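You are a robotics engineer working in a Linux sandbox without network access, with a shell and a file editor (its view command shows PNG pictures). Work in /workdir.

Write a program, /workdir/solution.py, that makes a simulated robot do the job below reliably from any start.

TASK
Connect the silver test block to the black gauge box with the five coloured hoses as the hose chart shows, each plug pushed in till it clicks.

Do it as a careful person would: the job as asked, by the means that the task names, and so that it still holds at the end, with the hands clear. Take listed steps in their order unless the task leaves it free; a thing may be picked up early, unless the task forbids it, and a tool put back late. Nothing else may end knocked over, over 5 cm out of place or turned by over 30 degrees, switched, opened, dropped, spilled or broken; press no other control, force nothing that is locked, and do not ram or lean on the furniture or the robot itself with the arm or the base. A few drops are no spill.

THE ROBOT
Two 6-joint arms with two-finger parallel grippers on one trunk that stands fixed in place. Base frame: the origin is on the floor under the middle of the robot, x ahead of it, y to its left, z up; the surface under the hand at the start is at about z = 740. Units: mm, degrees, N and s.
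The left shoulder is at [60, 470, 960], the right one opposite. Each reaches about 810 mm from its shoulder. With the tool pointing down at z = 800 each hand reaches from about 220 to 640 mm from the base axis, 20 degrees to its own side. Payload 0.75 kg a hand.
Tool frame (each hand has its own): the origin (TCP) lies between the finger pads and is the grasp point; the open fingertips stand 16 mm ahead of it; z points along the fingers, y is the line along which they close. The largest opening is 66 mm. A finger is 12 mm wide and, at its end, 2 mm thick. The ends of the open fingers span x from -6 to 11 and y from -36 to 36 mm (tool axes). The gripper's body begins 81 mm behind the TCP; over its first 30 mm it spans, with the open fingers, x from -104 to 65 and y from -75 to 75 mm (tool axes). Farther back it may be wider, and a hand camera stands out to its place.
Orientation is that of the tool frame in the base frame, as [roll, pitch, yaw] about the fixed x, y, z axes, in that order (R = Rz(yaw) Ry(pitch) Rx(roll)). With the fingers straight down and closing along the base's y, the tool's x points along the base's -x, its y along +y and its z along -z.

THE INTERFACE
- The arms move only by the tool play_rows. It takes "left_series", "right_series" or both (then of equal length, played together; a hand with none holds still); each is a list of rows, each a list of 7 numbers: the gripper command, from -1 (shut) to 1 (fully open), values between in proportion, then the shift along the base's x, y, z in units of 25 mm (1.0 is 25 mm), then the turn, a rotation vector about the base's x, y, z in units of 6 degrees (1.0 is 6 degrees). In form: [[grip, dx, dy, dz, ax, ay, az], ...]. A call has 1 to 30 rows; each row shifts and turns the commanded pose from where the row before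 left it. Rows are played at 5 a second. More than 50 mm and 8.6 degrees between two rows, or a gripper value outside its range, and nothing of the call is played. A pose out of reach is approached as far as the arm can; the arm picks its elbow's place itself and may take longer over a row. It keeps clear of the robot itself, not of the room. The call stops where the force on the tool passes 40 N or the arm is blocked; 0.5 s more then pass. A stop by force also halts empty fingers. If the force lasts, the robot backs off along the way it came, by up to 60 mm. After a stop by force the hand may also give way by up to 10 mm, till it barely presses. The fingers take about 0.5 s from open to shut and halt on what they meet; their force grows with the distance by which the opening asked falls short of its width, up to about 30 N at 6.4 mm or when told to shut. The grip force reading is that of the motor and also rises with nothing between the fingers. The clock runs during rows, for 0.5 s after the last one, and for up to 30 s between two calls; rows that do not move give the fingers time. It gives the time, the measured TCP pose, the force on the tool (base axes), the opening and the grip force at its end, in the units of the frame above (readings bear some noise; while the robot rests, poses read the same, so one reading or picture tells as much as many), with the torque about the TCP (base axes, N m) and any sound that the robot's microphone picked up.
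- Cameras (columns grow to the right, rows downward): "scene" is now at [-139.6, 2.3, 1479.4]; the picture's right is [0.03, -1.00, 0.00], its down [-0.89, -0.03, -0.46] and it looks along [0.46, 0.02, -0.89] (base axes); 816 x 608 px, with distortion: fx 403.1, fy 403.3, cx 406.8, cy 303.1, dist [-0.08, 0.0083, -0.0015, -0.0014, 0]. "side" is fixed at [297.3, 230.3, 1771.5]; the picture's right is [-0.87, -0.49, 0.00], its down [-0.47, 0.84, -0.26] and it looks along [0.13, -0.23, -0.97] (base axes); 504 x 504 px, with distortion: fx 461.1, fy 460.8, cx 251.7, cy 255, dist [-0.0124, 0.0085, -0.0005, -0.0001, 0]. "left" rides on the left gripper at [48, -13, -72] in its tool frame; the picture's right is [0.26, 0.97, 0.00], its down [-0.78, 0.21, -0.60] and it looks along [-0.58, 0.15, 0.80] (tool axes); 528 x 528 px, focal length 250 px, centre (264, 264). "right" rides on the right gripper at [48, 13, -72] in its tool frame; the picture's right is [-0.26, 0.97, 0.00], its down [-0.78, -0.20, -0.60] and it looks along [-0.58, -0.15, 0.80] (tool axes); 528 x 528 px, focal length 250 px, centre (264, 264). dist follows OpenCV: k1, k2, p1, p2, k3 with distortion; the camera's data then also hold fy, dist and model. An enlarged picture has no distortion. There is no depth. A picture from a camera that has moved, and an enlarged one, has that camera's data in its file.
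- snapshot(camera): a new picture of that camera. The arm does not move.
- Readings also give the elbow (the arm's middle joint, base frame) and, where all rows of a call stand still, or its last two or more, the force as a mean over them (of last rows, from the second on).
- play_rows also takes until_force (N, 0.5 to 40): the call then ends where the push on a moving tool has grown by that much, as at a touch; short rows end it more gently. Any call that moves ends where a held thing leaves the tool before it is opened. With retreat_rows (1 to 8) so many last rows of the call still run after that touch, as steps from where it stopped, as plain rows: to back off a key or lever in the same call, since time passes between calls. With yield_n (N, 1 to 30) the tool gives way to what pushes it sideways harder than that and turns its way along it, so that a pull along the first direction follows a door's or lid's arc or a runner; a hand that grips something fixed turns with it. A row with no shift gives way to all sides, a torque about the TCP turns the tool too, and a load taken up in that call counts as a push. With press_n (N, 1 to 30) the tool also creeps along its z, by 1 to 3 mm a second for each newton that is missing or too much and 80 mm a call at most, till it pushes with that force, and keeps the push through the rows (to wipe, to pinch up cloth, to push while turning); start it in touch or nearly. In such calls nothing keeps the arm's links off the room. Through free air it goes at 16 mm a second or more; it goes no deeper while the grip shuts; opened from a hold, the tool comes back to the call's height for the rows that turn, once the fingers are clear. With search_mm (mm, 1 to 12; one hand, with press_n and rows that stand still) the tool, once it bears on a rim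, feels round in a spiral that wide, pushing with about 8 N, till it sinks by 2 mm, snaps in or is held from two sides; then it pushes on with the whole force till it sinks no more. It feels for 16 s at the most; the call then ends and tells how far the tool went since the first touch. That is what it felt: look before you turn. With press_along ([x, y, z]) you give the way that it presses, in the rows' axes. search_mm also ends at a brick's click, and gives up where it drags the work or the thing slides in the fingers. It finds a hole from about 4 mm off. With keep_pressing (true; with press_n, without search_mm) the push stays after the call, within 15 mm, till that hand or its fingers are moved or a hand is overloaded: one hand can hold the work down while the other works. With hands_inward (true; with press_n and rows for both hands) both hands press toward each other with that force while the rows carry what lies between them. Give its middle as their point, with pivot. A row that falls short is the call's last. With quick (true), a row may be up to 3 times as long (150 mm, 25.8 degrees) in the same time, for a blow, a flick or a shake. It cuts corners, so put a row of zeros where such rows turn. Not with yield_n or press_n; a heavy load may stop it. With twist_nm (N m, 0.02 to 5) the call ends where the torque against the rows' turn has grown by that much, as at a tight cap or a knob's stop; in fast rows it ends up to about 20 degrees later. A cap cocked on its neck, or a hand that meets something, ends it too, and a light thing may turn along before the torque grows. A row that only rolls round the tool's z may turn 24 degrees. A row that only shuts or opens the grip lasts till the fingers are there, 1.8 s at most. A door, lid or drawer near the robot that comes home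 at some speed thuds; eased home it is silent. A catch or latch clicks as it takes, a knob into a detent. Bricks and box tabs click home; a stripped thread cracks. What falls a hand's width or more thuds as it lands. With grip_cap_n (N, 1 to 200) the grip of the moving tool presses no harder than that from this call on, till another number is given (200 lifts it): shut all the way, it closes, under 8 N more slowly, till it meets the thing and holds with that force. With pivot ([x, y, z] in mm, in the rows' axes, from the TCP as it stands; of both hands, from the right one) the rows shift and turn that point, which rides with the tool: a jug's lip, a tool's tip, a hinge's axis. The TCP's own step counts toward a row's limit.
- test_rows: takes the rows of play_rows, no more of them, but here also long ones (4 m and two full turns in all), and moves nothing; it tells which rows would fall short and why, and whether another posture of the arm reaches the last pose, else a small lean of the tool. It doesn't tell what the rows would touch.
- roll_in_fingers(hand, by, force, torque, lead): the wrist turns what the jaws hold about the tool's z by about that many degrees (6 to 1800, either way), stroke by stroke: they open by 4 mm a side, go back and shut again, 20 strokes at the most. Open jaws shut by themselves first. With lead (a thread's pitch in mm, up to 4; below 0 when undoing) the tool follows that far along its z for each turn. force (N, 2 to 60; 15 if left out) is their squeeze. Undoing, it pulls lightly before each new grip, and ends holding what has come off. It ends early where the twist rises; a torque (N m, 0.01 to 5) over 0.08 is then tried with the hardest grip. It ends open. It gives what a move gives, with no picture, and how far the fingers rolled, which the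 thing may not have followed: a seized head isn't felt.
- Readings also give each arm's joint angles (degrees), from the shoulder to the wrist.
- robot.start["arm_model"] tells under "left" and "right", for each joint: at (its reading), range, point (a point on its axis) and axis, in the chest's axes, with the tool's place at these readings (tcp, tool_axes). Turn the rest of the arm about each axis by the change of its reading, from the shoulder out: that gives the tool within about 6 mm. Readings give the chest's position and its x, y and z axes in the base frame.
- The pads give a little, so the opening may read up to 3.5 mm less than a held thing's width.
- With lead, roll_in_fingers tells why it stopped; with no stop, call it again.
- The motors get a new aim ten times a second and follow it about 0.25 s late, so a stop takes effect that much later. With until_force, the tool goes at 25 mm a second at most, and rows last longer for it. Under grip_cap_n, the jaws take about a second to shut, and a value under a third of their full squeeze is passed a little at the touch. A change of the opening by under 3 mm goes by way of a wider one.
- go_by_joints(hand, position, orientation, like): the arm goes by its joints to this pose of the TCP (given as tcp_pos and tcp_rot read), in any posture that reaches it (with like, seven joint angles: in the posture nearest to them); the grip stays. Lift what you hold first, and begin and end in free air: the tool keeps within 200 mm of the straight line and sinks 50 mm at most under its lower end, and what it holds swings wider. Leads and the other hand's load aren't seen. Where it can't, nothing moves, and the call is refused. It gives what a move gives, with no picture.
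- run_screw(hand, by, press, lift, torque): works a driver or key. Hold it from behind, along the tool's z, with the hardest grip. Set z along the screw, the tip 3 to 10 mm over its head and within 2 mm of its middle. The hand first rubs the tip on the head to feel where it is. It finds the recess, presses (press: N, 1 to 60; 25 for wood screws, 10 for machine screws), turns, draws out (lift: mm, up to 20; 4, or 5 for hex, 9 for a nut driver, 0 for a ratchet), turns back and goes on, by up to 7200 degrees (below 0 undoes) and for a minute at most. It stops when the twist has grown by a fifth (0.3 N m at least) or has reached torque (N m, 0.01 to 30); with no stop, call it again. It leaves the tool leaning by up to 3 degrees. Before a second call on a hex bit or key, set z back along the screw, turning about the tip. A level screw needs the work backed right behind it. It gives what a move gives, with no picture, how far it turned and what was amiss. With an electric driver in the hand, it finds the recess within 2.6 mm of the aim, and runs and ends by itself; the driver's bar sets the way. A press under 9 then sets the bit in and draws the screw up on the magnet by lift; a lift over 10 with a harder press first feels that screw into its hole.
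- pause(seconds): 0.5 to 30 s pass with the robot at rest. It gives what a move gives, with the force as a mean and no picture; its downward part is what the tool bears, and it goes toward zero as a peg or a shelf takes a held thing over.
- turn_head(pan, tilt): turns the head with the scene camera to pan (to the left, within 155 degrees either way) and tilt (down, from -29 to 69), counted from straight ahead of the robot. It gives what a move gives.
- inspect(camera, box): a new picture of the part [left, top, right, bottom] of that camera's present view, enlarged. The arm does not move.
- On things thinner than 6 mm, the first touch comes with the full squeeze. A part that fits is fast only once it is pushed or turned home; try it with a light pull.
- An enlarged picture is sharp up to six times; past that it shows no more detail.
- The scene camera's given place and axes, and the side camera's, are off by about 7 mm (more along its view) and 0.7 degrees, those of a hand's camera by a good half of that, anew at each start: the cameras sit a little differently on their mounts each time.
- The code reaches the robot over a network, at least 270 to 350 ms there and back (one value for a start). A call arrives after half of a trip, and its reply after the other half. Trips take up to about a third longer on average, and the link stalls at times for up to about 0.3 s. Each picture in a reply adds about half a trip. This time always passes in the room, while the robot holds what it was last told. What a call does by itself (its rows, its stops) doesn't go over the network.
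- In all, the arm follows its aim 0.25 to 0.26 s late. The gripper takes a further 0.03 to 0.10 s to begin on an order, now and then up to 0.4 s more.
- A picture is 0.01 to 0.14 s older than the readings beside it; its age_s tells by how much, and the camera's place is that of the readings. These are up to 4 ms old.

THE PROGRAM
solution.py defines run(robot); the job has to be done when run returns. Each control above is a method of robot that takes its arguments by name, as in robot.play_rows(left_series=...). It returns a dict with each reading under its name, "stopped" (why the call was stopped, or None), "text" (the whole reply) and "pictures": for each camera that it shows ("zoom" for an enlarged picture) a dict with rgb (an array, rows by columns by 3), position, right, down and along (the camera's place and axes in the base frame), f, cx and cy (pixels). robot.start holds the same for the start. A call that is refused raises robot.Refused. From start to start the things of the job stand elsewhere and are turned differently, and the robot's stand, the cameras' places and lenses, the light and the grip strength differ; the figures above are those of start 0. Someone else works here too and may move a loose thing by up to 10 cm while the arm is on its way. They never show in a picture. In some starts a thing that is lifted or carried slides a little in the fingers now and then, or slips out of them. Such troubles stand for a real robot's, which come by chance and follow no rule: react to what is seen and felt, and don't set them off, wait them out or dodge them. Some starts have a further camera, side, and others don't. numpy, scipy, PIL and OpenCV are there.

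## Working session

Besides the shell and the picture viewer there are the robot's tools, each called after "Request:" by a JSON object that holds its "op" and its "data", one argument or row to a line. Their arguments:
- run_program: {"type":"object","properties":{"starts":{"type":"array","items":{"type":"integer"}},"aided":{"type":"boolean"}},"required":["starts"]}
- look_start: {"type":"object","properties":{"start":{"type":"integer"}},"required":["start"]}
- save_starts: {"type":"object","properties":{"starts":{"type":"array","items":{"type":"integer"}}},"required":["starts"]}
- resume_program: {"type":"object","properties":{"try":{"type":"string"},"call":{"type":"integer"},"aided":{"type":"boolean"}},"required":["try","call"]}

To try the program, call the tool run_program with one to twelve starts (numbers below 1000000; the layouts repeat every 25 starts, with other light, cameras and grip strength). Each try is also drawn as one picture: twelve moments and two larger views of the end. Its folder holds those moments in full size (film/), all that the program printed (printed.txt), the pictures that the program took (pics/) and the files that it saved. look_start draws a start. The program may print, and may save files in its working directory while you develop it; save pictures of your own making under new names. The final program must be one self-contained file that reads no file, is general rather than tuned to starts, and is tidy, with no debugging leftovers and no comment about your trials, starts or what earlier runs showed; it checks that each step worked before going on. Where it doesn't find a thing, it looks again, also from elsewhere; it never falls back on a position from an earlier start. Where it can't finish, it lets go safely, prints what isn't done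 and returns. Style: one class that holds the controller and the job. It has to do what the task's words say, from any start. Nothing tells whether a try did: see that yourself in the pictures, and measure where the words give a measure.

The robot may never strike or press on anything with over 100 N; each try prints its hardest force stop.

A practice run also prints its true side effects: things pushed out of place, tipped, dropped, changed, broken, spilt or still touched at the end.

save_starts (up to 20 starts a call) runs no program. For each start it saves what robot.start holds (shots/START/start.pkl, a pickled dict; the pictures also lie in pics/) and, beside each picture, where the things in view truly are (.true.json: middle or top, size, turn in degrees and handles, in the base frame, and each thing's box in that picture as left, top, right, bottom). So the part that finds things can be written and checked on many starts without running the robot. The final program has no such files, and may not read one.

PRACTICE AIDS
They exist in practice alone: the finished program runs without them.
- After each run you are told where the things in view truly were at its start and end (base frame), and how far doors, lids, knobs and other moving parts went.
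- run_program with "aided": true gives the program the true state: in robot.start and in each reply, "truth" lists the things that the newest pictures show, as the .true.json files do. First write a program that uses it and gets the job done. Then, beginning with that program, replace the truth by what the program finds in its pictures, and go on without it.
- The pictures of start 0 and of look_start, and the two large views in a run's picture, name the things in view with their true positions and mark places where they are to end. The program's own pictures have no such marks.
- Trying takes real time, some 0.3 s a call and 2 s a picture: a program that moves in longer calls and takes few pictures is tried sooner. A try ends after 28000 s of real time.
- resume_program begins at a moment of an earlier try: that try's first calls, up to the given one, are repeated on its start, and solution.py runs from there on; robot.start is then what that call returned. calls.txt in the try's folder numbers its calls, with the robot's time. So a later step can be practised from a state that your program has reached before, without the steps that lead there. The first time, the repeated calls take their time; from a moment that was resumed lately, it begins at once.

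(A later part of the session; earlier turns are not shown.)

Request:
{"op": "look_start", "data": {
  "start": 4
}}

```text
t: 0.0
left_tcp_pos: [399.1, 273.3, 1003.4]
left_tcp_rot: [179.6, -0.6, 179.9]
left_ft_force: [-0.2, 0.2, -0.5]
left_moment: [0.0, -0.01, 0.01]
left_finger_gap: 66.1
left_grip_force: 0.0
left_joint angles: [30.2, 7.5, 0.0, 91.4, -0.1, 81.9, 30.0]
left_elbow: [144.7, 420.9, 1249.9]
right_tcp_pos: [351.9, -39.0, 1024.5]
right_tcp_rot: [-179.3, -0.5, -179.9]
right_ft_force: [-1.2, -0.4, -0.4]
right_moment: [0.03, -0.02, 0.03]
right_finger_gap: 66.1
right_grip_force: 0.0
right_joint angles: [55.9, 37.6, 0.0, 40.2, 0.0, 103.0, 55.8]
right_elbow: [188.9, -279.1, 1160.9]
chest position: [0.1, 0.0, 959.8]
chest axes: [[1.0, 0.0, 0.0], [0.0, 1.0, 0.0], [0.0, 0.0, 1.0]]
head pan, tilt: [13.5, 51.8]
pictures: runs/003_start4/pics/000_scene.png, runs/003_start4/pics/000_right.png, runs/003_start4/pics/000_left.png, runs/003_start4/pics/000_side.png
```

View /workdir/shots/4/pics/000_side.png

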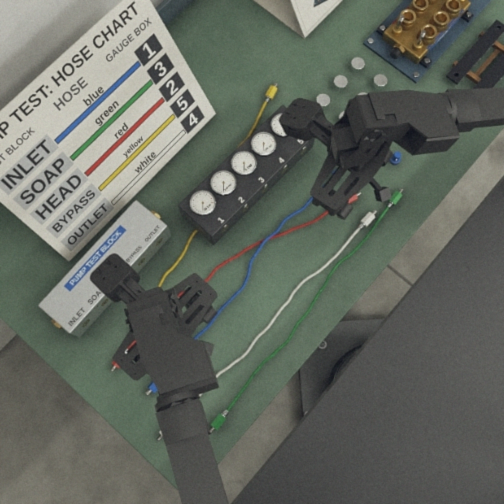

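```bash
cd /workdir; python3 -c "
import cv2,numpy as np
a=[cv2.imread(f'shots/{s}/pics/000_{c}.png') for s in (4,8) for c in ('left','right')]
cv2.imwrite('tmp/a.png',np.vstack([np.hstack(a[:2]),np.hstack(a[2:])]))"
```

```text
(no output)
```

View /workdir/tmp/a.png

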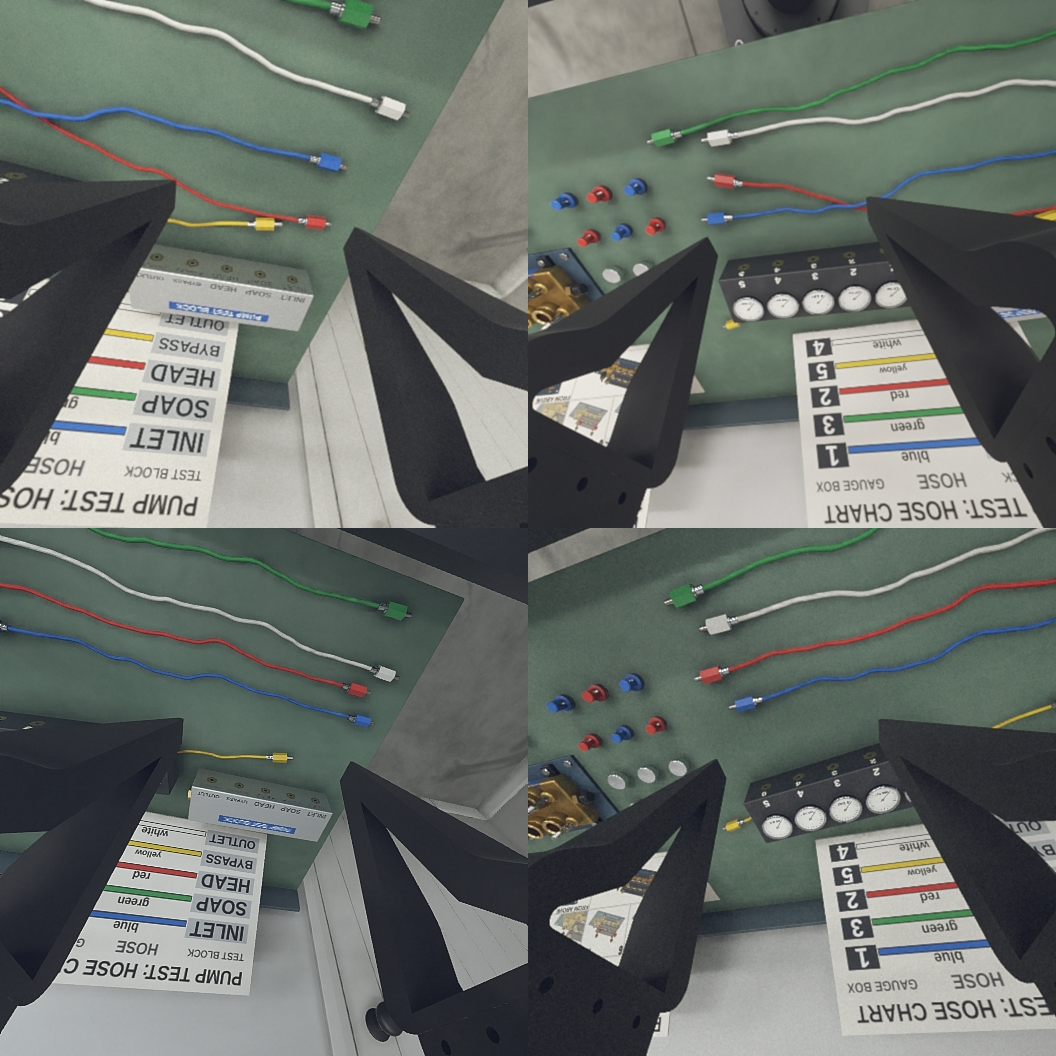

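```bash
cd /workdir; cat > tmp/base.py <<'E'
import numpy as np, pickle, time
from scipy.spatial.transform import Rotation as Rot
def pose(r,h):
    return np.array(r[h+'_tcp_pos'],float), Rot.from_euler('xyz',r[h+'_tcp_rot'],degrees=True).as_matrix()
def down(yaw,pitch=0):
    return (Rot.from_euler('z',yaw,degrees=True)*Rot.from_euler('y',pitch,degrees=True)).as_matrix()@np.diag([-1.,1,-1])
class X:
    def __init__(s,robot):
        s.robot=robot; s.r=robot.start; s.grip={'left':1,'right':1}
        s.cmd={h:pose(s.r,h) for h in ('left','right')}
    def show(s,tag):
        r=s.r
        print(tag,r['t'],r['stopped'],list(r['pictures']))
        for h in s.cmd:
            print('   ',h,'cmd',s.cmd[h][0].round(1),'meas',r[h+'_tcp_pos'],r[h+'_tcp_rot'],r[h+'_ft_force'],r[h+'_finger_gap'],r[h+'_joint angles'])
    def go(s,tg,step=30,**kw):
        n=1;d={}
        for h,(p,R) in tg.items():
            dp=np.array(p,float)-s.cmd[h][0]; dr=Rot.from_matrix(R@s.cmd[h][1].T).as_rotvec(degrees=True)
            d[h]=(dp,dr); n=max(n,int(np.ceil(np.linalg.norm(dp)/step)),int(np.ceil(np.linalg.norm(dr)/8)))
            s.cmd[h]=(np.array(p,float),R)
        a={h+'_series':[[s.grip[h],*(dp/n/25),*(dr/n/6)]]*n for h,(dp,dr) in d.items()}
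        a={k:[[float(x) for x in row] for row in v] for k,v in a.items()}
        s.r=s.robot.play_rows(**a,**kw); s.show('go'); return s.r
E
cat tmp/base.py > solution.py; cat >> solution.py <<'E'
def run(robot):
    x=X(robot)
    t0=time.time()
    r=x.go({'left':([330,420,980],down(45)),'right':([330,-420,980],down(-45))})
    print(r['text']); print(r.keys())
    r=robot.turn_head(pan=0,tilt=50); print(r['text'])
    r=robot.snapshot(camera='scene'); print(r['text'])
    r=robot.inspect(camera='scene',box=[260,200,420,320]); print(r['text'],{k:v for k,v in r['pictures']['zoom'].items() if k!='rgb'},r['pictures']['zoom']['rgb'].shape)
    r=robot.inspect(camera='scene',box=[400,200,560,320])
    x.go({'left':([458,235,820],down(90)),'right':([441,-313,820],down(-90))})
    x.go({'left':([458,235,790],down(90)),'right':([441,-313,790],down(-90))})
    r=robot.snapshot(camera='left');r=robot.snapshot(camera='right')
    r=robot.inspect(camera='left',box=[164,100,364,300]); print(r['text'],{k:v for k,v in r['pictures']['zoom'].items() if k!='rgb'},r['pictures']['zoom']['rgb'].shape)
    x.go({'left':([458,235,850],down(90)),'right':([441,-313,850],down(-90))})
    x.go({'left':([440,190,850],down(0)),'right':([440,-140,850],down(8))})
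    r=robot.snapshot(camera='left');r=robot.snapshot(camera='right')
    x.go({'left':([460,190,790],down(0)),'right':([460,-140,790],down(8))})
    r=robot.snapshot(camera='left');r=robot.snapshot(camera='right')
    r=robot.inspect(camera='left',box=[164,164,364,364])
    r=robot.inspect(camera='right',box=[164,164,364,364])
    r=robot.turn_head(pan=0,tilt=50)
    r=robot.snapshot(camera='side')
    print(r.get('truth'))
    print(time.time()-t0)
E
```

```text
(no output)
```

Request:
{"op": "run_program", "data": {
  "starts": [0],
  "aided": true
}}

```text
start 0: the program ran to its end; ended at 23 s after 21 calls; force stops 0; side effects: none; picture: runs/004_start0/film.png
truly, at the start (base frame, mm): blue test hose middle [419.0, 43.0, 743.0]; blue test plug middle [413.0, 317.0, 749.0], turned 9.0 degrees; blue test plug middle [413.0, -231.0, 749.0], turned 169.0 degrees; green test hose middle [271.0, -36.0, 743.0]; green test plug middle [274.0, 238.0, 749.0], turned 170.0 degrees; green test plug middle [268.0, -310.0, 749.0], turned 0.0 degrees; red test hose middle [396.0, -43.0, 743.0]; red test plug middle [402.0, 232.0, 749.0], turned 162.0 degrees; red test plug middle [397.0, -317.0, 749.0], turned 173.0 degrees; yellow test hose middle [449.0, -39.0, 743.0]; yellow test plug middle [458.0, 235.0, 749.0], turned -1.0 degrees; yellow test plug middle [441.0, -313.0, 749.0], turned 1.0 degrees; white test hose middle [328.0, 29.0, 743.0]; white test plug middle [327.0, 304.0, 749.0], turned 171.0 degrees; white test plug middle [329.0, -244.0, 749.0], turned 1.0 degrees; black gauge box middle [551.0, -132.0, 776.0], turned -82.0 degrees
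truly, at the end (base frame, mm): blue test hose middle [419.0, 43.0, 743.0]; blue test plug middle [413.0, 317.0, 749.0], turned 9.0 degrees; blue test plug middle [413.0, -231.0, 749.0], turned 169.0 degrees; green test hose middle [271.0, -36.0, 743.0]; green test plug middle [274.0, 238.0, 749.0], turned 170.0 degrees; green test plug middle [268.0, -310.0, 749.0], turned 0.0 degrees; red test hose middle [396.0, -43.0, 743.0]; red test plug middle [402.0, 232.0, 749.0], turned 162.0 degrees; red test plug middle [397.0, -317.0, 749.0], turned 173.0 degrees; yellow test hose middle [449.0, -39.0, 743.0]; yellow test plug middle [458.0, 235.0, 749.0], turned -1.0 degrees; yellow test plug middle [441.0, -313.0, 749.0], turned 1.0 degrees; white test hose middle [328.0, 29.0, 743.0]; white test plug middle [327.0, 304.0, 749.0], turned 171.0 degrees; white test plug middle [329.0, -244.0, 749.0], turned 1.0 degrees; black gauge box middle [551.0, -132.0, 776.0], turned -82.0 degrees
419.0, 43.0, 743.0], 'corners': [[413.0, 293.0, 749.0], [414.0, -207.0, 749.0], [414.0, -207.0, 749.0], [413.0, 293.0, 749.0]], 'top_z': 749.0}, {'name': 'blue test plug', 'centre': [413.0, 317.0, 749.0], 'size': [17.0, 15.0, 48.0], 'yaw': 9.0, 'tilt': 90, 'foot_top_z': [740.0, 757.0]}, {'name': 'blue test plug', 'centre': [413.0, -231.0, 749.0], 'size': [17.0, 15.0, 48.0], 'yaw': 169.0, 'tilt': 90, 'foot_top_z': [740.0, 757.0]}, {'name': 'green test hose', 'centre': [271.0, -36.0, 743.0], 'corners': [[274.0, 214.0, 749.0], [268.0, -286.0, 749.0], [268.0, -286.0, 749.0], [274.0, 214.0, 749.0]], 'top_z': 749.0}, {'name': 'green test plug', 'centre': [274.0, 238.0, 749.0], 'size': [17.0, 15.0, 48.0], 'yaw': 170.0, 'tilt': 90, 'foot_top_z': [740.0, 757.0]}, {'name': 'green test plug', 'centre':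 [268.0, -310.0, 749.0], 'size': [17.0, 15.0, 48.0], 'yaw': 0.0, 'tilt': 90, 'foot_top_z': [740.0, 757.0]}, {'name': 'red test hose', 'centre': [396.0, -43.0, 743.0], 'corners': [[401.0, 208.0, 749.0], [397.0, -293.0, 749.0], [397.0, -293.0, 749.0], [401.0, 208.0, 749.0]], 'top_z': 749.0}, {'name': 'red test plug', 'centre': [402.0, 232.0, 749.0], 'size': [17.0, 15.0, 48.0], 'yaw': 162.0, 'tilt': 90, 'foot_top_z': [740.0, 757.0]}, {'name': 'red test plug', 'centre': [397.0, -317.0, 749.0], 'size': [17.0, 15.0, 48.0], 'yaw': 173.0, 'tilt': 90, 'foot_top_z': [740.0, 757.0]}, {'name': 'yellow test hose', 'centre': [449.0, -39.0, 743.0], 'corners': [[442.0, -289.0, 749.0], [442.0, -289.0, 749.0], [457.0, 211.0, 749.0], [457.0, 211.0, 749.0]], 'top_z': 749.0}, {'name': 'yellow test plug', 'centre': [458.0, 235.0, 749.0], 'size': [17.0, 15.0, 48.0], 'yaw': -1.0, 'tilt': 90, 'foot_top_z': [740.0, 757.0]}, {'name': 'yellow test plug', 'centre': [441.0, -313.0, 749.0], 'size': [17.0, 15.0, 48.0], 'yaw': 1.0, 'tilt': 90, 'foot_top_z': [740.0, 757.0]}, {'name': 'white test hose', 'centre': [328.0, 29.0, 743.0], 'corners': [[327.0, 280.0, 749.0], [329.0, -220.0, 749.0], [329.0, -220.0, 749.0], [327.0, 280.0, 749.0]], 'top_z': 749.0}, {'name': 'white test plug', 'centre': [327.0, 304.0, 749.0], 'size': [17.0, 15.0, 48.0], 'yaw': 171.0, 'tilt': 90, 'foot_top_z': [740.0, 757.0]}, {'name': 'white test plug', 'centre': [329.0, -244.0, 749.0], 'size': [17.0, 15.0, 48.0], 'yaw': 1.0, 'tilt': 90, 'foot_top_z': [740.0, 757.0]}, {'name': 'black gauge box', 'centre': [551.0, -132.0, 776.0], 'size': [290.0, 90.0, 73.0], 'yaw': -82.0, 'tilt': 0, 'foot_top_z': [740.0, 813.0]}]
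39.95860958099365
```

```bash
cd /workdir; ls runs/004_start0 runs/004_start0/*; cut -c1-700 runs/004_start0/printed.txt; cat runs/004_start0/calls.txt | cut -c1-200
```

```text
runs/004_start0/calls.txt
runs/004_start0/film.png
runs/004_start0/printed.txt
runs/004_start0/solution.py

runs/004_start0:
calls.txt
film
film.png
pics
printed.txt
solution.py

runs/004_start0/film:
00_0s.png
01_0s.png
02_5s.png
03_5s.png
04_10s.png
05_10s.png
06_16s.png
07_16s.png
08_23s.png
09_23s.png
10_23s.png
11_23s.png

runs/004_start0/pics:
000_left.json
000_left.png
000_right.json
000_right.png
000_scene.json
000_scene.png
000_side.json
000_side.png
003_scene.json
003_scene.png
004_zoom.json
004_zoom.png
005_zoom.json
005_zoom.png
009_left.json
009_left.png
010_right.json
010_right.png
011_zoom.json
011_zoom.png
015_left.json
015_left.png
016_right.json
016_right.png
018_left.json
018_left.png
019_right.json
019_right.png
020_zoom.json
020_zoom.png
021_zoom.json
021_zoom.png
024_side.json
024_side.png
go 2.8 None []
    left cmd [330. 420. 980.] meas [330.1, 418.9, 982.7] [179.6, -0.1, -135.2] [7.9, -2.1, 2.4] 66.0 [10.8, -13.5, 0.0, 119.6, -0.1, 74.3, 55.6]
    right cmd [ 330. -420.  980.] meas [330.2, -419.9, 981.9] [-179.4, -0.1, 135.4] [7.6, 0.8, 1.7] 66.0 [10.6, -13.4, 0.0, 119.6, -0.2, 74.3, 55.2]
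t: 2.8
left_tcp_pos: [330.1, 418.9, 982.7]
left_tcp_rot: [179.6, -0.1, -135.2]
left_ft_force: [7.9, -2.1, 2.4]
left_moment: [-0.03, 0.31, 0.03]
left_finger_gap: 66.0
left_grip_force: 0.1
left_joint angles: [10.8, -13.5, 0.0, 119.6, -0.1, 74.3, 55.6]
left_elbow: [48.1, 472.1, 1266.3]
right_tcp_pos: [330.2, -419.9, 981.9]
right_tcp_rot: [-179.4, -0.1, 135.4]
right_ft_force: [7.6, 0.8, 1.7]
right_moment: [-0.07, 0.21, 0.0]
right_finger_gap: 66.0
right_grip_force: 0.1
right_joint angles: [10.6, -13.4, 0.0, 119.6, -0.2, 74.3, 55.2]
right_elbow: [49.2, -472.0, 1266.0]
left joints allow a turn about the tool's z of: [230.0, -120.0]
right joints allow a turn about the tool's z of: [120.0, -230.0]
chest position: [-0.1, -0.1, 960.0]
chest axes: [[1.0, 0.0, 0.0], [0.0, 1.0, 0.0], [0.0, 0.0, 1.0]]
head pan, tilt: [1.9, 62.5]
dict_keys(['stopped', 'text', 't', 'left_tcp_pos', 'left_tcp_rot', 'left_ft_force', 'left_moment', 'left_finger_gap', 'left_grip_force', 'left_joint angles', 'left_elbow', 'right_tcp_pos', 'right_tcp_rot', 'right_ft_force', 'right_moment', 'right_finger_gap', 'right_grip_force', 'right_joint angles', 'right_elbow', "left joints allow a turn about the tool's z of", "right joints allow a turn about the tool's z of", 'chest position', 'chest axes', 'head pan, tilt', 'truth', 'pictures'])
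t: 4.3
left_tcp_pos: [329.7, 420.6, 982.0]
left_tcp_rot: [179.6, -0.1, -135.0]
left_ft_force: [8.2, -2.1, 2.0]
left_moment: [0.07, 0.26, -0.01]
left_finger_gap: 66.0
left_grip_force: 0.0
left_joint angles: [10.5, -13.5, 0.0, 119.8, -0.1, 74.2, 55.4]
left_elbow: [48.1, 472.1, 1266.3]
right_tcp_pos: [330.0, -420.9, 981.8]
right_tcp_rot: [-179.4, -0.2, 135.3]
right_ft_force: [7.9, 1.2, 1.4]
right_moment: [-0.14, 0.2, 0.0]
right_finger_gap: 66.0
right_grip_force: 0.0
right_joint angles: [10.4, -13.4, 0.0, 119.7, -0.1, 74.3, 55.2]
right_elbow: [49.2, -472.0, 1266.0]
chest position: [-0.1, -0.1, 960.0]
chest axes: [[1.0, 0.0, 0.0], [0.0, 1.0, 0.0], [0.0, 0.0, 1.0]]
head pan, tilt: [0.0, 50.1]
taken
4.98 times; it has an f, cx and cy of its own {'position': array([-124.9,   -0. , 1495.7]), 'right': array([ 2.e-04, -1.e+00,  0.e+00]), 'down': array([-7.671e-01, -1.000e-04, -6.415e-01]), 'along': array([ 6.415e-01,  1.000e-04, -7.671e-01]), 'f': 2008.7, 'cx': 745.3, 'cy': 520.3, 'age_s': 0.035} (606, 816, 3)
go 8.8 None []
    left cmd [458. 235. 820.] meas [453.1, 239.1, 821.5] [-179.8, 1.1, -90.2] [-8.3, 5.2, 1.5] 66.0 [30.9, 31.2, 0.0, 92.0, -1.1, 57.1, 121.3]
    right cmd [ 441. -313.  820.] meas [436.3, -316.8, 824.3] [180.0, 1.2, 90.2] [-7.1, -3.7, 1.9] 66.0 [22.7, 23.4, 0.0, 105.3, -1.3, 51.7, 113.3]
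go 9.9 None []
    left cmd [458. 235. 790.] meas [457.0, 235.6, 795.2] [-179.5, 0.9, -90.1] [2.8, -1.2, 4.2] 66.0 [31.0, 34.6, 0.0, 91.7, -1.2, 53.6, 121.6]
    right cmd [ 441. -313.  790.] meas [441.7, -313.6, 796.7] [179.3, 0.8, 90.0] [1.7, 0.2, 3.3] 66.0 [22.8, 27.3, 0.0, 105.3, -1.3, 47.0, 113.5]
2.64 times; it has an f, cx and cy of its own {'position': array([469. , 186.1, 865.7]), 'right': array([-0.9669, -0.2551, -0.0126]), 'down': array([-0.2103,  0.7672,  0.6059]), 'along': array([-0.1449,  0.5884, -0.7955]), 'f': 660.0, 'cx': 264.0, 'cy': 433.0, 'age_s': 0.039} (528, 528, 3)
go 12.8 None []
    left cmd [458. 235. 850.] meas [449.8, 241.0, 834.2] [178.6, 2.1, -90.1] [-2.2, -0.2, -5.5] 66.0 [30.9, 30.4, 0.0, 90.7, -1.2, 61.2, 121.4]
    right cmd [ 441. -313.  850.] meas [433.5, -317.5, 841.2] [-178.7, 1.7, 90.0] [-1.6, -0.1, -4.8] 66.0 [22.7, 21.8, 0.0, 104.0, -1.2, 56.0, 113.4]
go 16.4 None []
    left cmd [440. 190. 850.] meas [436.6, 192.8, 849.2] [-180.0, -0.3, -179.7] [-6.6, 4.7, 0.0] 66.0 [36.3, 30.4, 0.0, 87.4, 0.2, 62.5, 36.4]
    right cmd [ 440. -140.  850.] meas [436.0, -143.2, 850.7] [179.9, 0.0, -172.2] [-9.1, -9.2, -0.5] 66.0 [40.9, 35.5, 0.0, 77.9, 0.1, 66.6, 33.0]
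go 19.0 None []
    left cmd [460. 190. 790.] meas [453.7, 191.4, 793.4] [-179.9, -0.3, -180.0] [-7.7, 5.6, 2.9] 66.0 [35.2, 38.3, 0.0, 85.1, 0.3, 56.8, 34.9]
    right cmd [ 460. -140.  790.] meas [454.0, -143.4, 791.3] [-179.9, -0.3, -171.9] [-8.4, -7.8, 2.9] 66.0 [39.6, 43.6, 0.0, 75.2, 0.1, 61.5, 31.4]
[{'name': 'blue test hose', 'centre': [419.0, 43.0, 743.0], 'corners': [[413.0, 293.0, 749.0], [414.0, -207.0, 749.0], [414.0, -207.0, 749.0], [413.0, 293.0, 749.0]], 'top_z': 749.0}, {'name': 'blue test plug', 'centre': [413.0, 317.0, 749.0], 'size': [17.0, 15.0, 48.0], 'yaw': 9.0, 'tilt': 90, 'foot_top_z': [740.0, 757.0]}, {'name': 'blue test plug', 'centre': [413.0, -231.0, 749.0], 'size': [17.0, 15.0, 48.0], 'yaw': 169.0, 'tilt': 90, 'foot_top_z': [740.0, 757.0]}, {'name': 'green test hose', 'centre': [271.0, -36.0, 743.0], 'corners': [[274.0, 214.0, 749.0], [268.0, -286.0, 749.0], [268.0, -286.0, 749.0], [274.0, 214.0, 749.0]], 'top_z': 749.0}, {'name': 'green test plug', 'centre': [274
39.95860958099365
1 2.8 s play_rows
2 4.3 s turn_head
3 4.6 s snapshot
4 5.2 s inspect
5 5.7 s inspect
6 8.8 s play_rows
7 9.9 s play_rows
8 10.2 s snapshot
9 10.8 s snapshot
10 11.3 s inspect
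11 12.8 s play_rows
12 16.4 s play_rows
13 16.7 s snapshot
14 17.3 s snapshot
15 19.0 s play_rows
16 19.4 s snapshot
17 19.9 s snapshot
18 20.5 s inspect
19 21.0 s inspect
20 22.6 s turn_head
21 22.9 s snapshot
```

View /workdir/runs/004_start0/film.png

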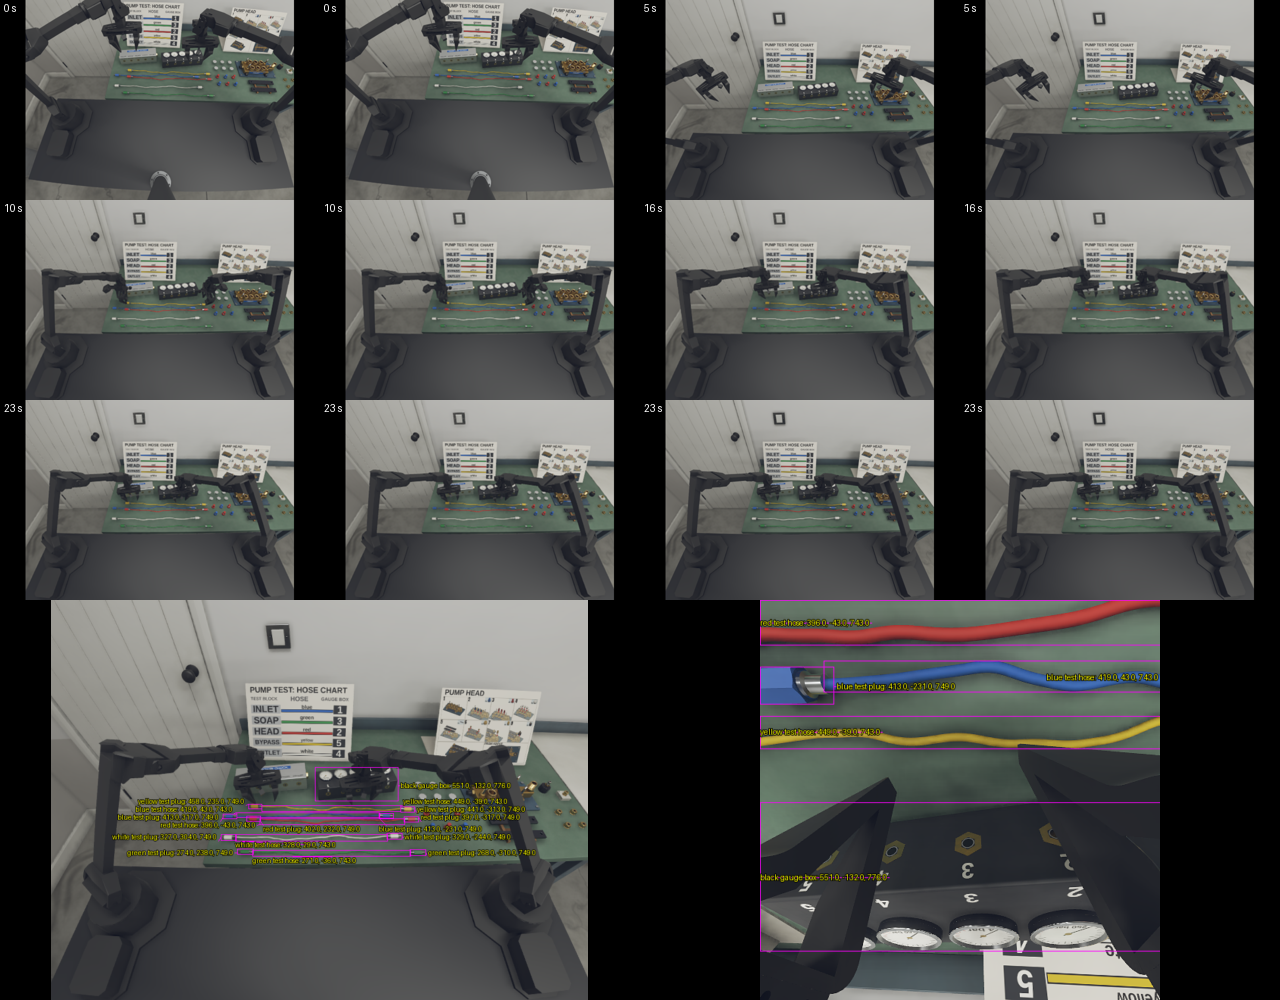

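```bash
cd /workdir; cat > tmp/m.py <<'E'
import sys,cv2,numpy as np,glob,os
# usage: m.py rundir cols size names...
d=sys.argv[1]; cols=int(sys.argv[2]); sz=int(sys.argv[3]); fs=[]
for n in sys.argv[4:]:
    fs+=sorted(glob.glob(os.path.join(d,n+'*.png'))+glob.glob(os.path.join(d,n+'*.jpg')))
ims=[]
for f in fs:
    im=cv2.imread(f); k=sz/im.shape[1]
    im=cv2.resize(im,None,fx=k,fy=k,interpolation=cv2.INTER_AREA if k<1 else cv2.INTER_CUBIC)
    cv2.putText(im,os.path.basename(f)[:-4],(4,14),0,0.5,(255,0,255),1); ims.append(im)
H=max(i.shape[0] for i in ims)
ims=[cv2.copyMakeBorder(i,0,H-i.shape[0],0,sz-i.shape[1],0) for i in ims]
while len(ims)%cols: ims.append(np.zeros_like(ims[0]))
cv2.imwrite('tmp/a.png',np.vstack([np.hstack(ims[i:i+cols]) for i in range(0,len(ims),cols)]))
E
python3 tmp/m.py runs/004_start0/pics 3 528 009 010 011 015 016 018 019 020 021; cp tmp/a.png tmp/b.png;  python3 tmp/m.py runs/004_start0/pics 2 816 004 005
```

```text
(no output)
```

View /workdir/tmp/b.png

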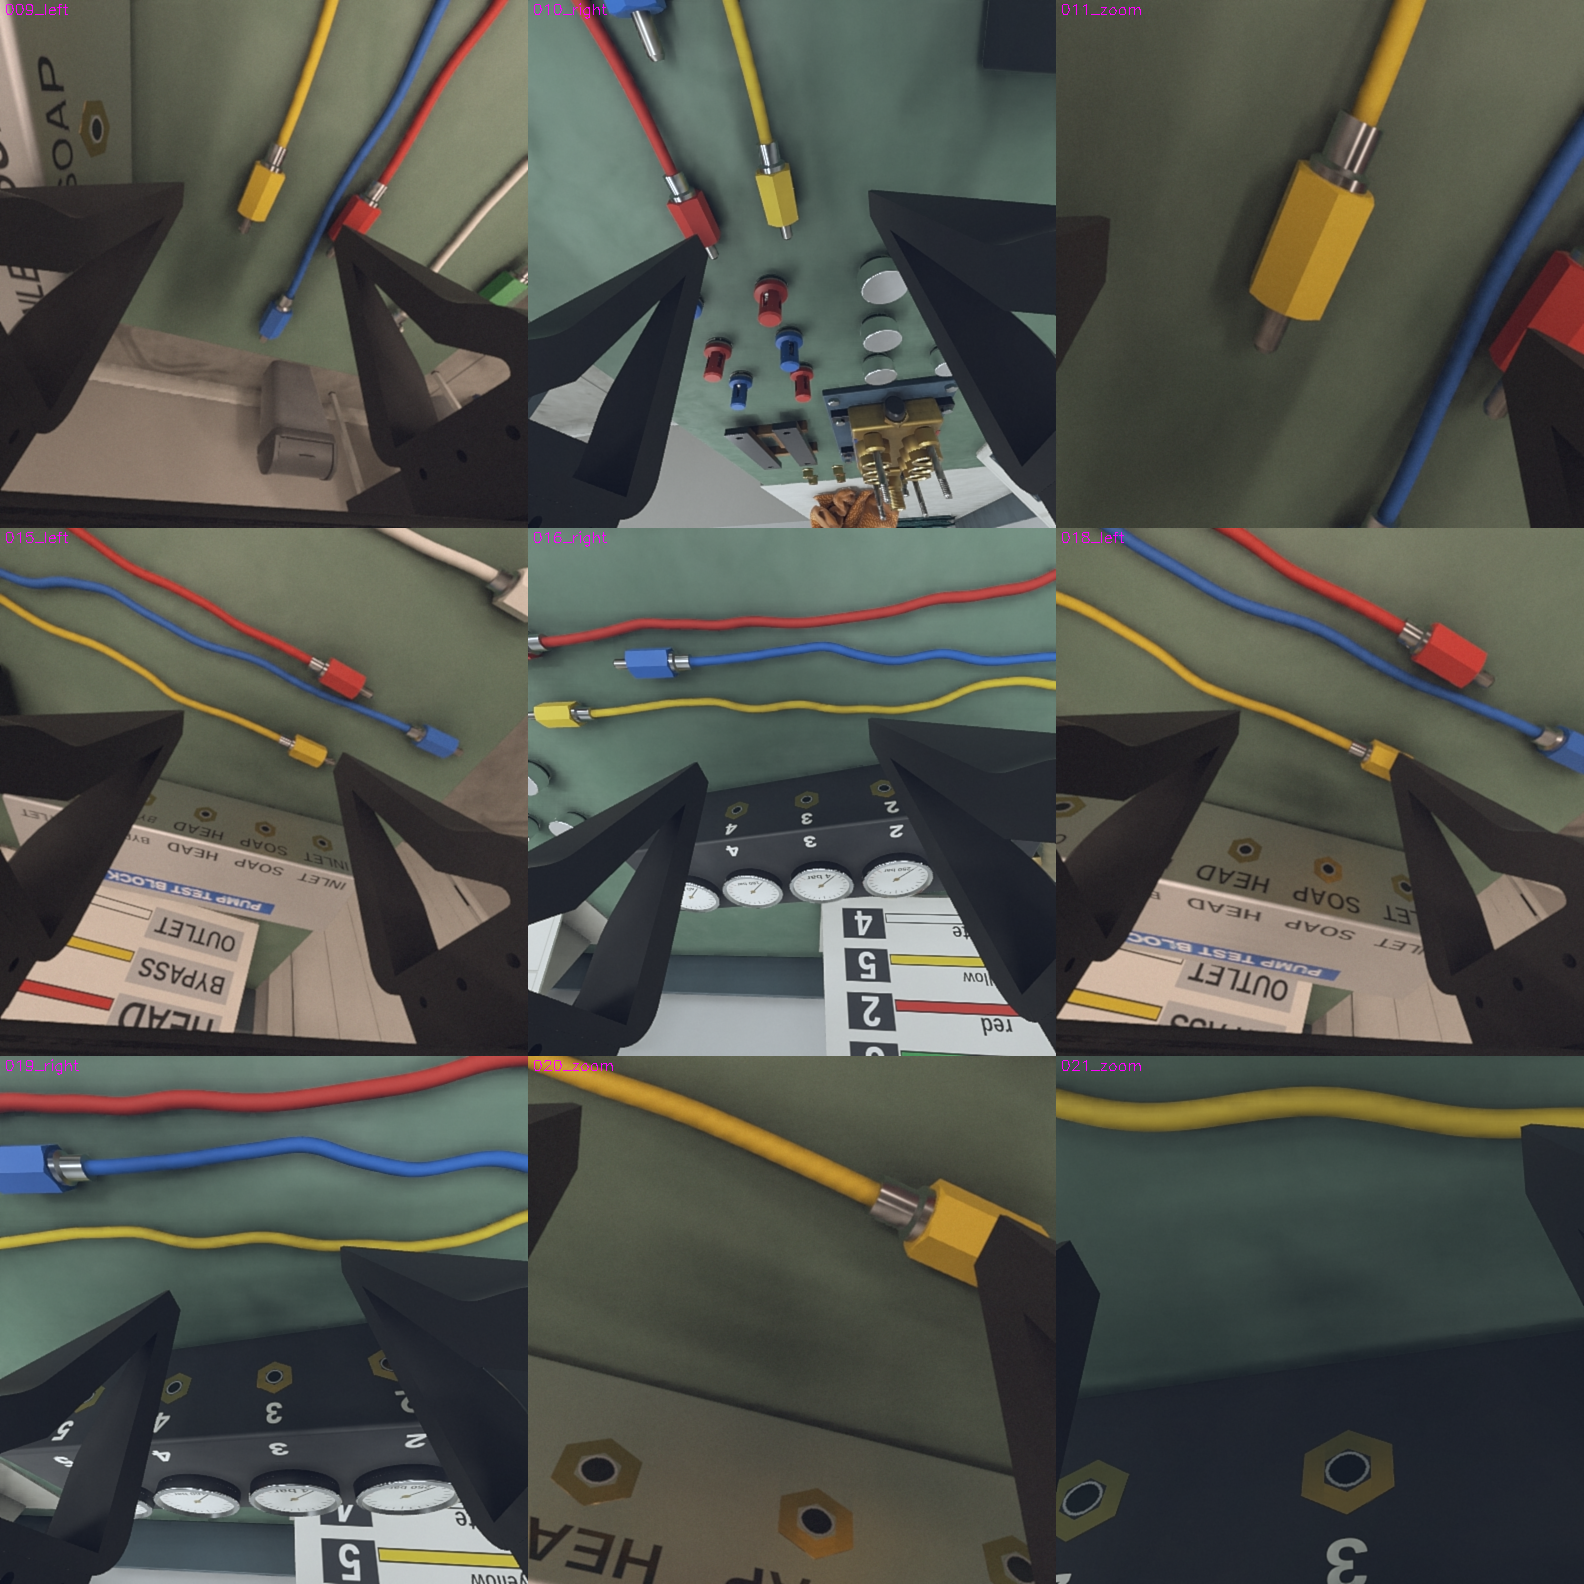

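View /workdir/tmp/a.png

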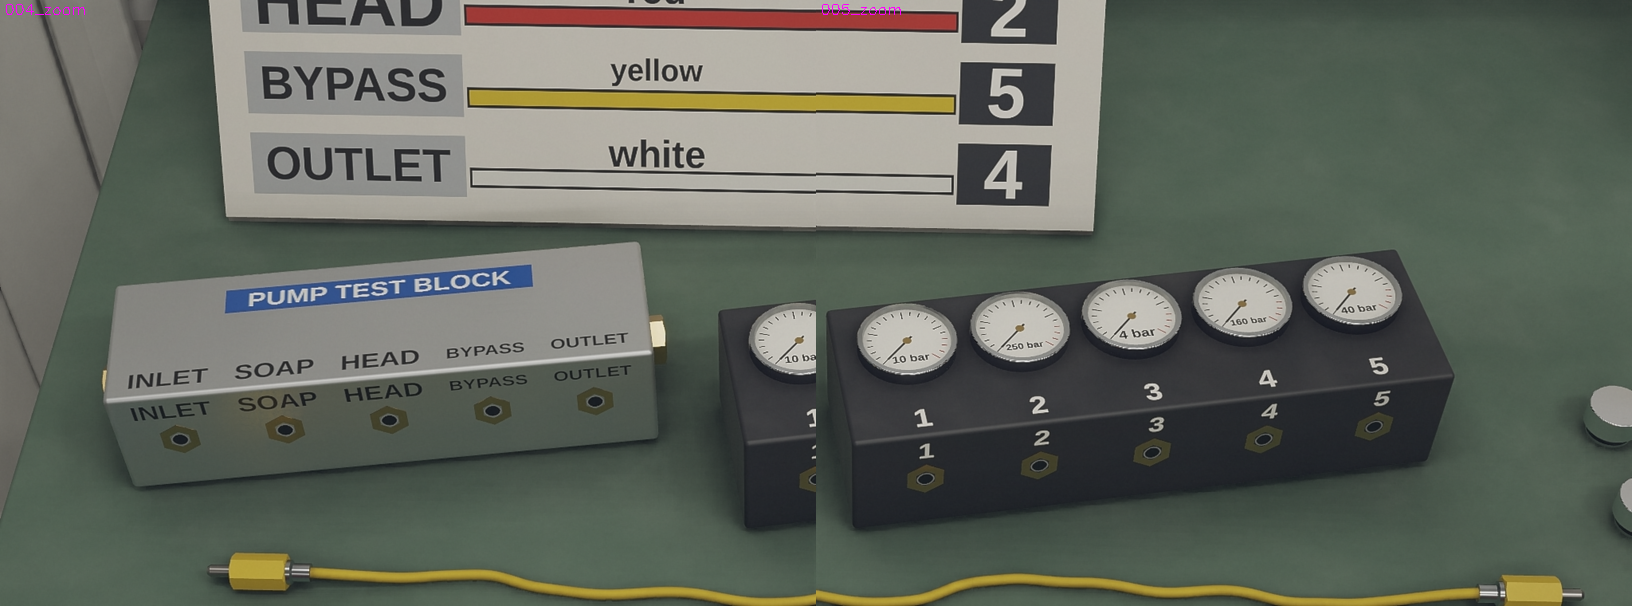

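```bash
cd /workdir; cat tmp/base.py > solution.py; cat >> solution.py <<'E'
def run(robot):
    x=X(robot); log=[]
    def rec(tag):
        log.append((tag,{h:x.cmd[h] for h in x.cmd},{k:v for k,v in x.r.items() if k not in('pictures','text')}))
    rec('start')
    rng=np.random.default_rng(int(robot.start['left_tcp_pos'][0]*10))
    for c in [((440,250,850),0,(440,-140,850),0),((300,300,830),90,(300,-300,830),-90),((500,100,900),0,(500,-280,900),0)]:
        P={'left':np.array(c[0],float),'right':np.array(c[2],float)}; Y={'left':c[1],'right':c[3]}
        x.go({h:(P[h],down(Y[h])) for h in P}); rec('big')
        for k in range(2):
            x.r=robot.pause(seconds=1); rec('pause')
        for k in range(14):
            x.go({h:(P[h]+rng.uniform(-25,25,3),down(Y[h]+rng.uniform(-8,8),rng.uniform(-5,5))) for h in P},step=10); rec('rand')
        for ax,sg in [(0,1),(2,1),(2,-1),(1,1)]:
            for k in range(8):
                x.go({h:(x.cmd[h][0]+np.eye(3)[ax]*3*sg,x.cmd[h][1]) for h in P}); rec('step%d'%ax)
        x.r=robot.pause(seconds=5); rec('pause')
    pickle.dump(log,open('log.pkl','wb'))
E
```

```text
(no output)
```

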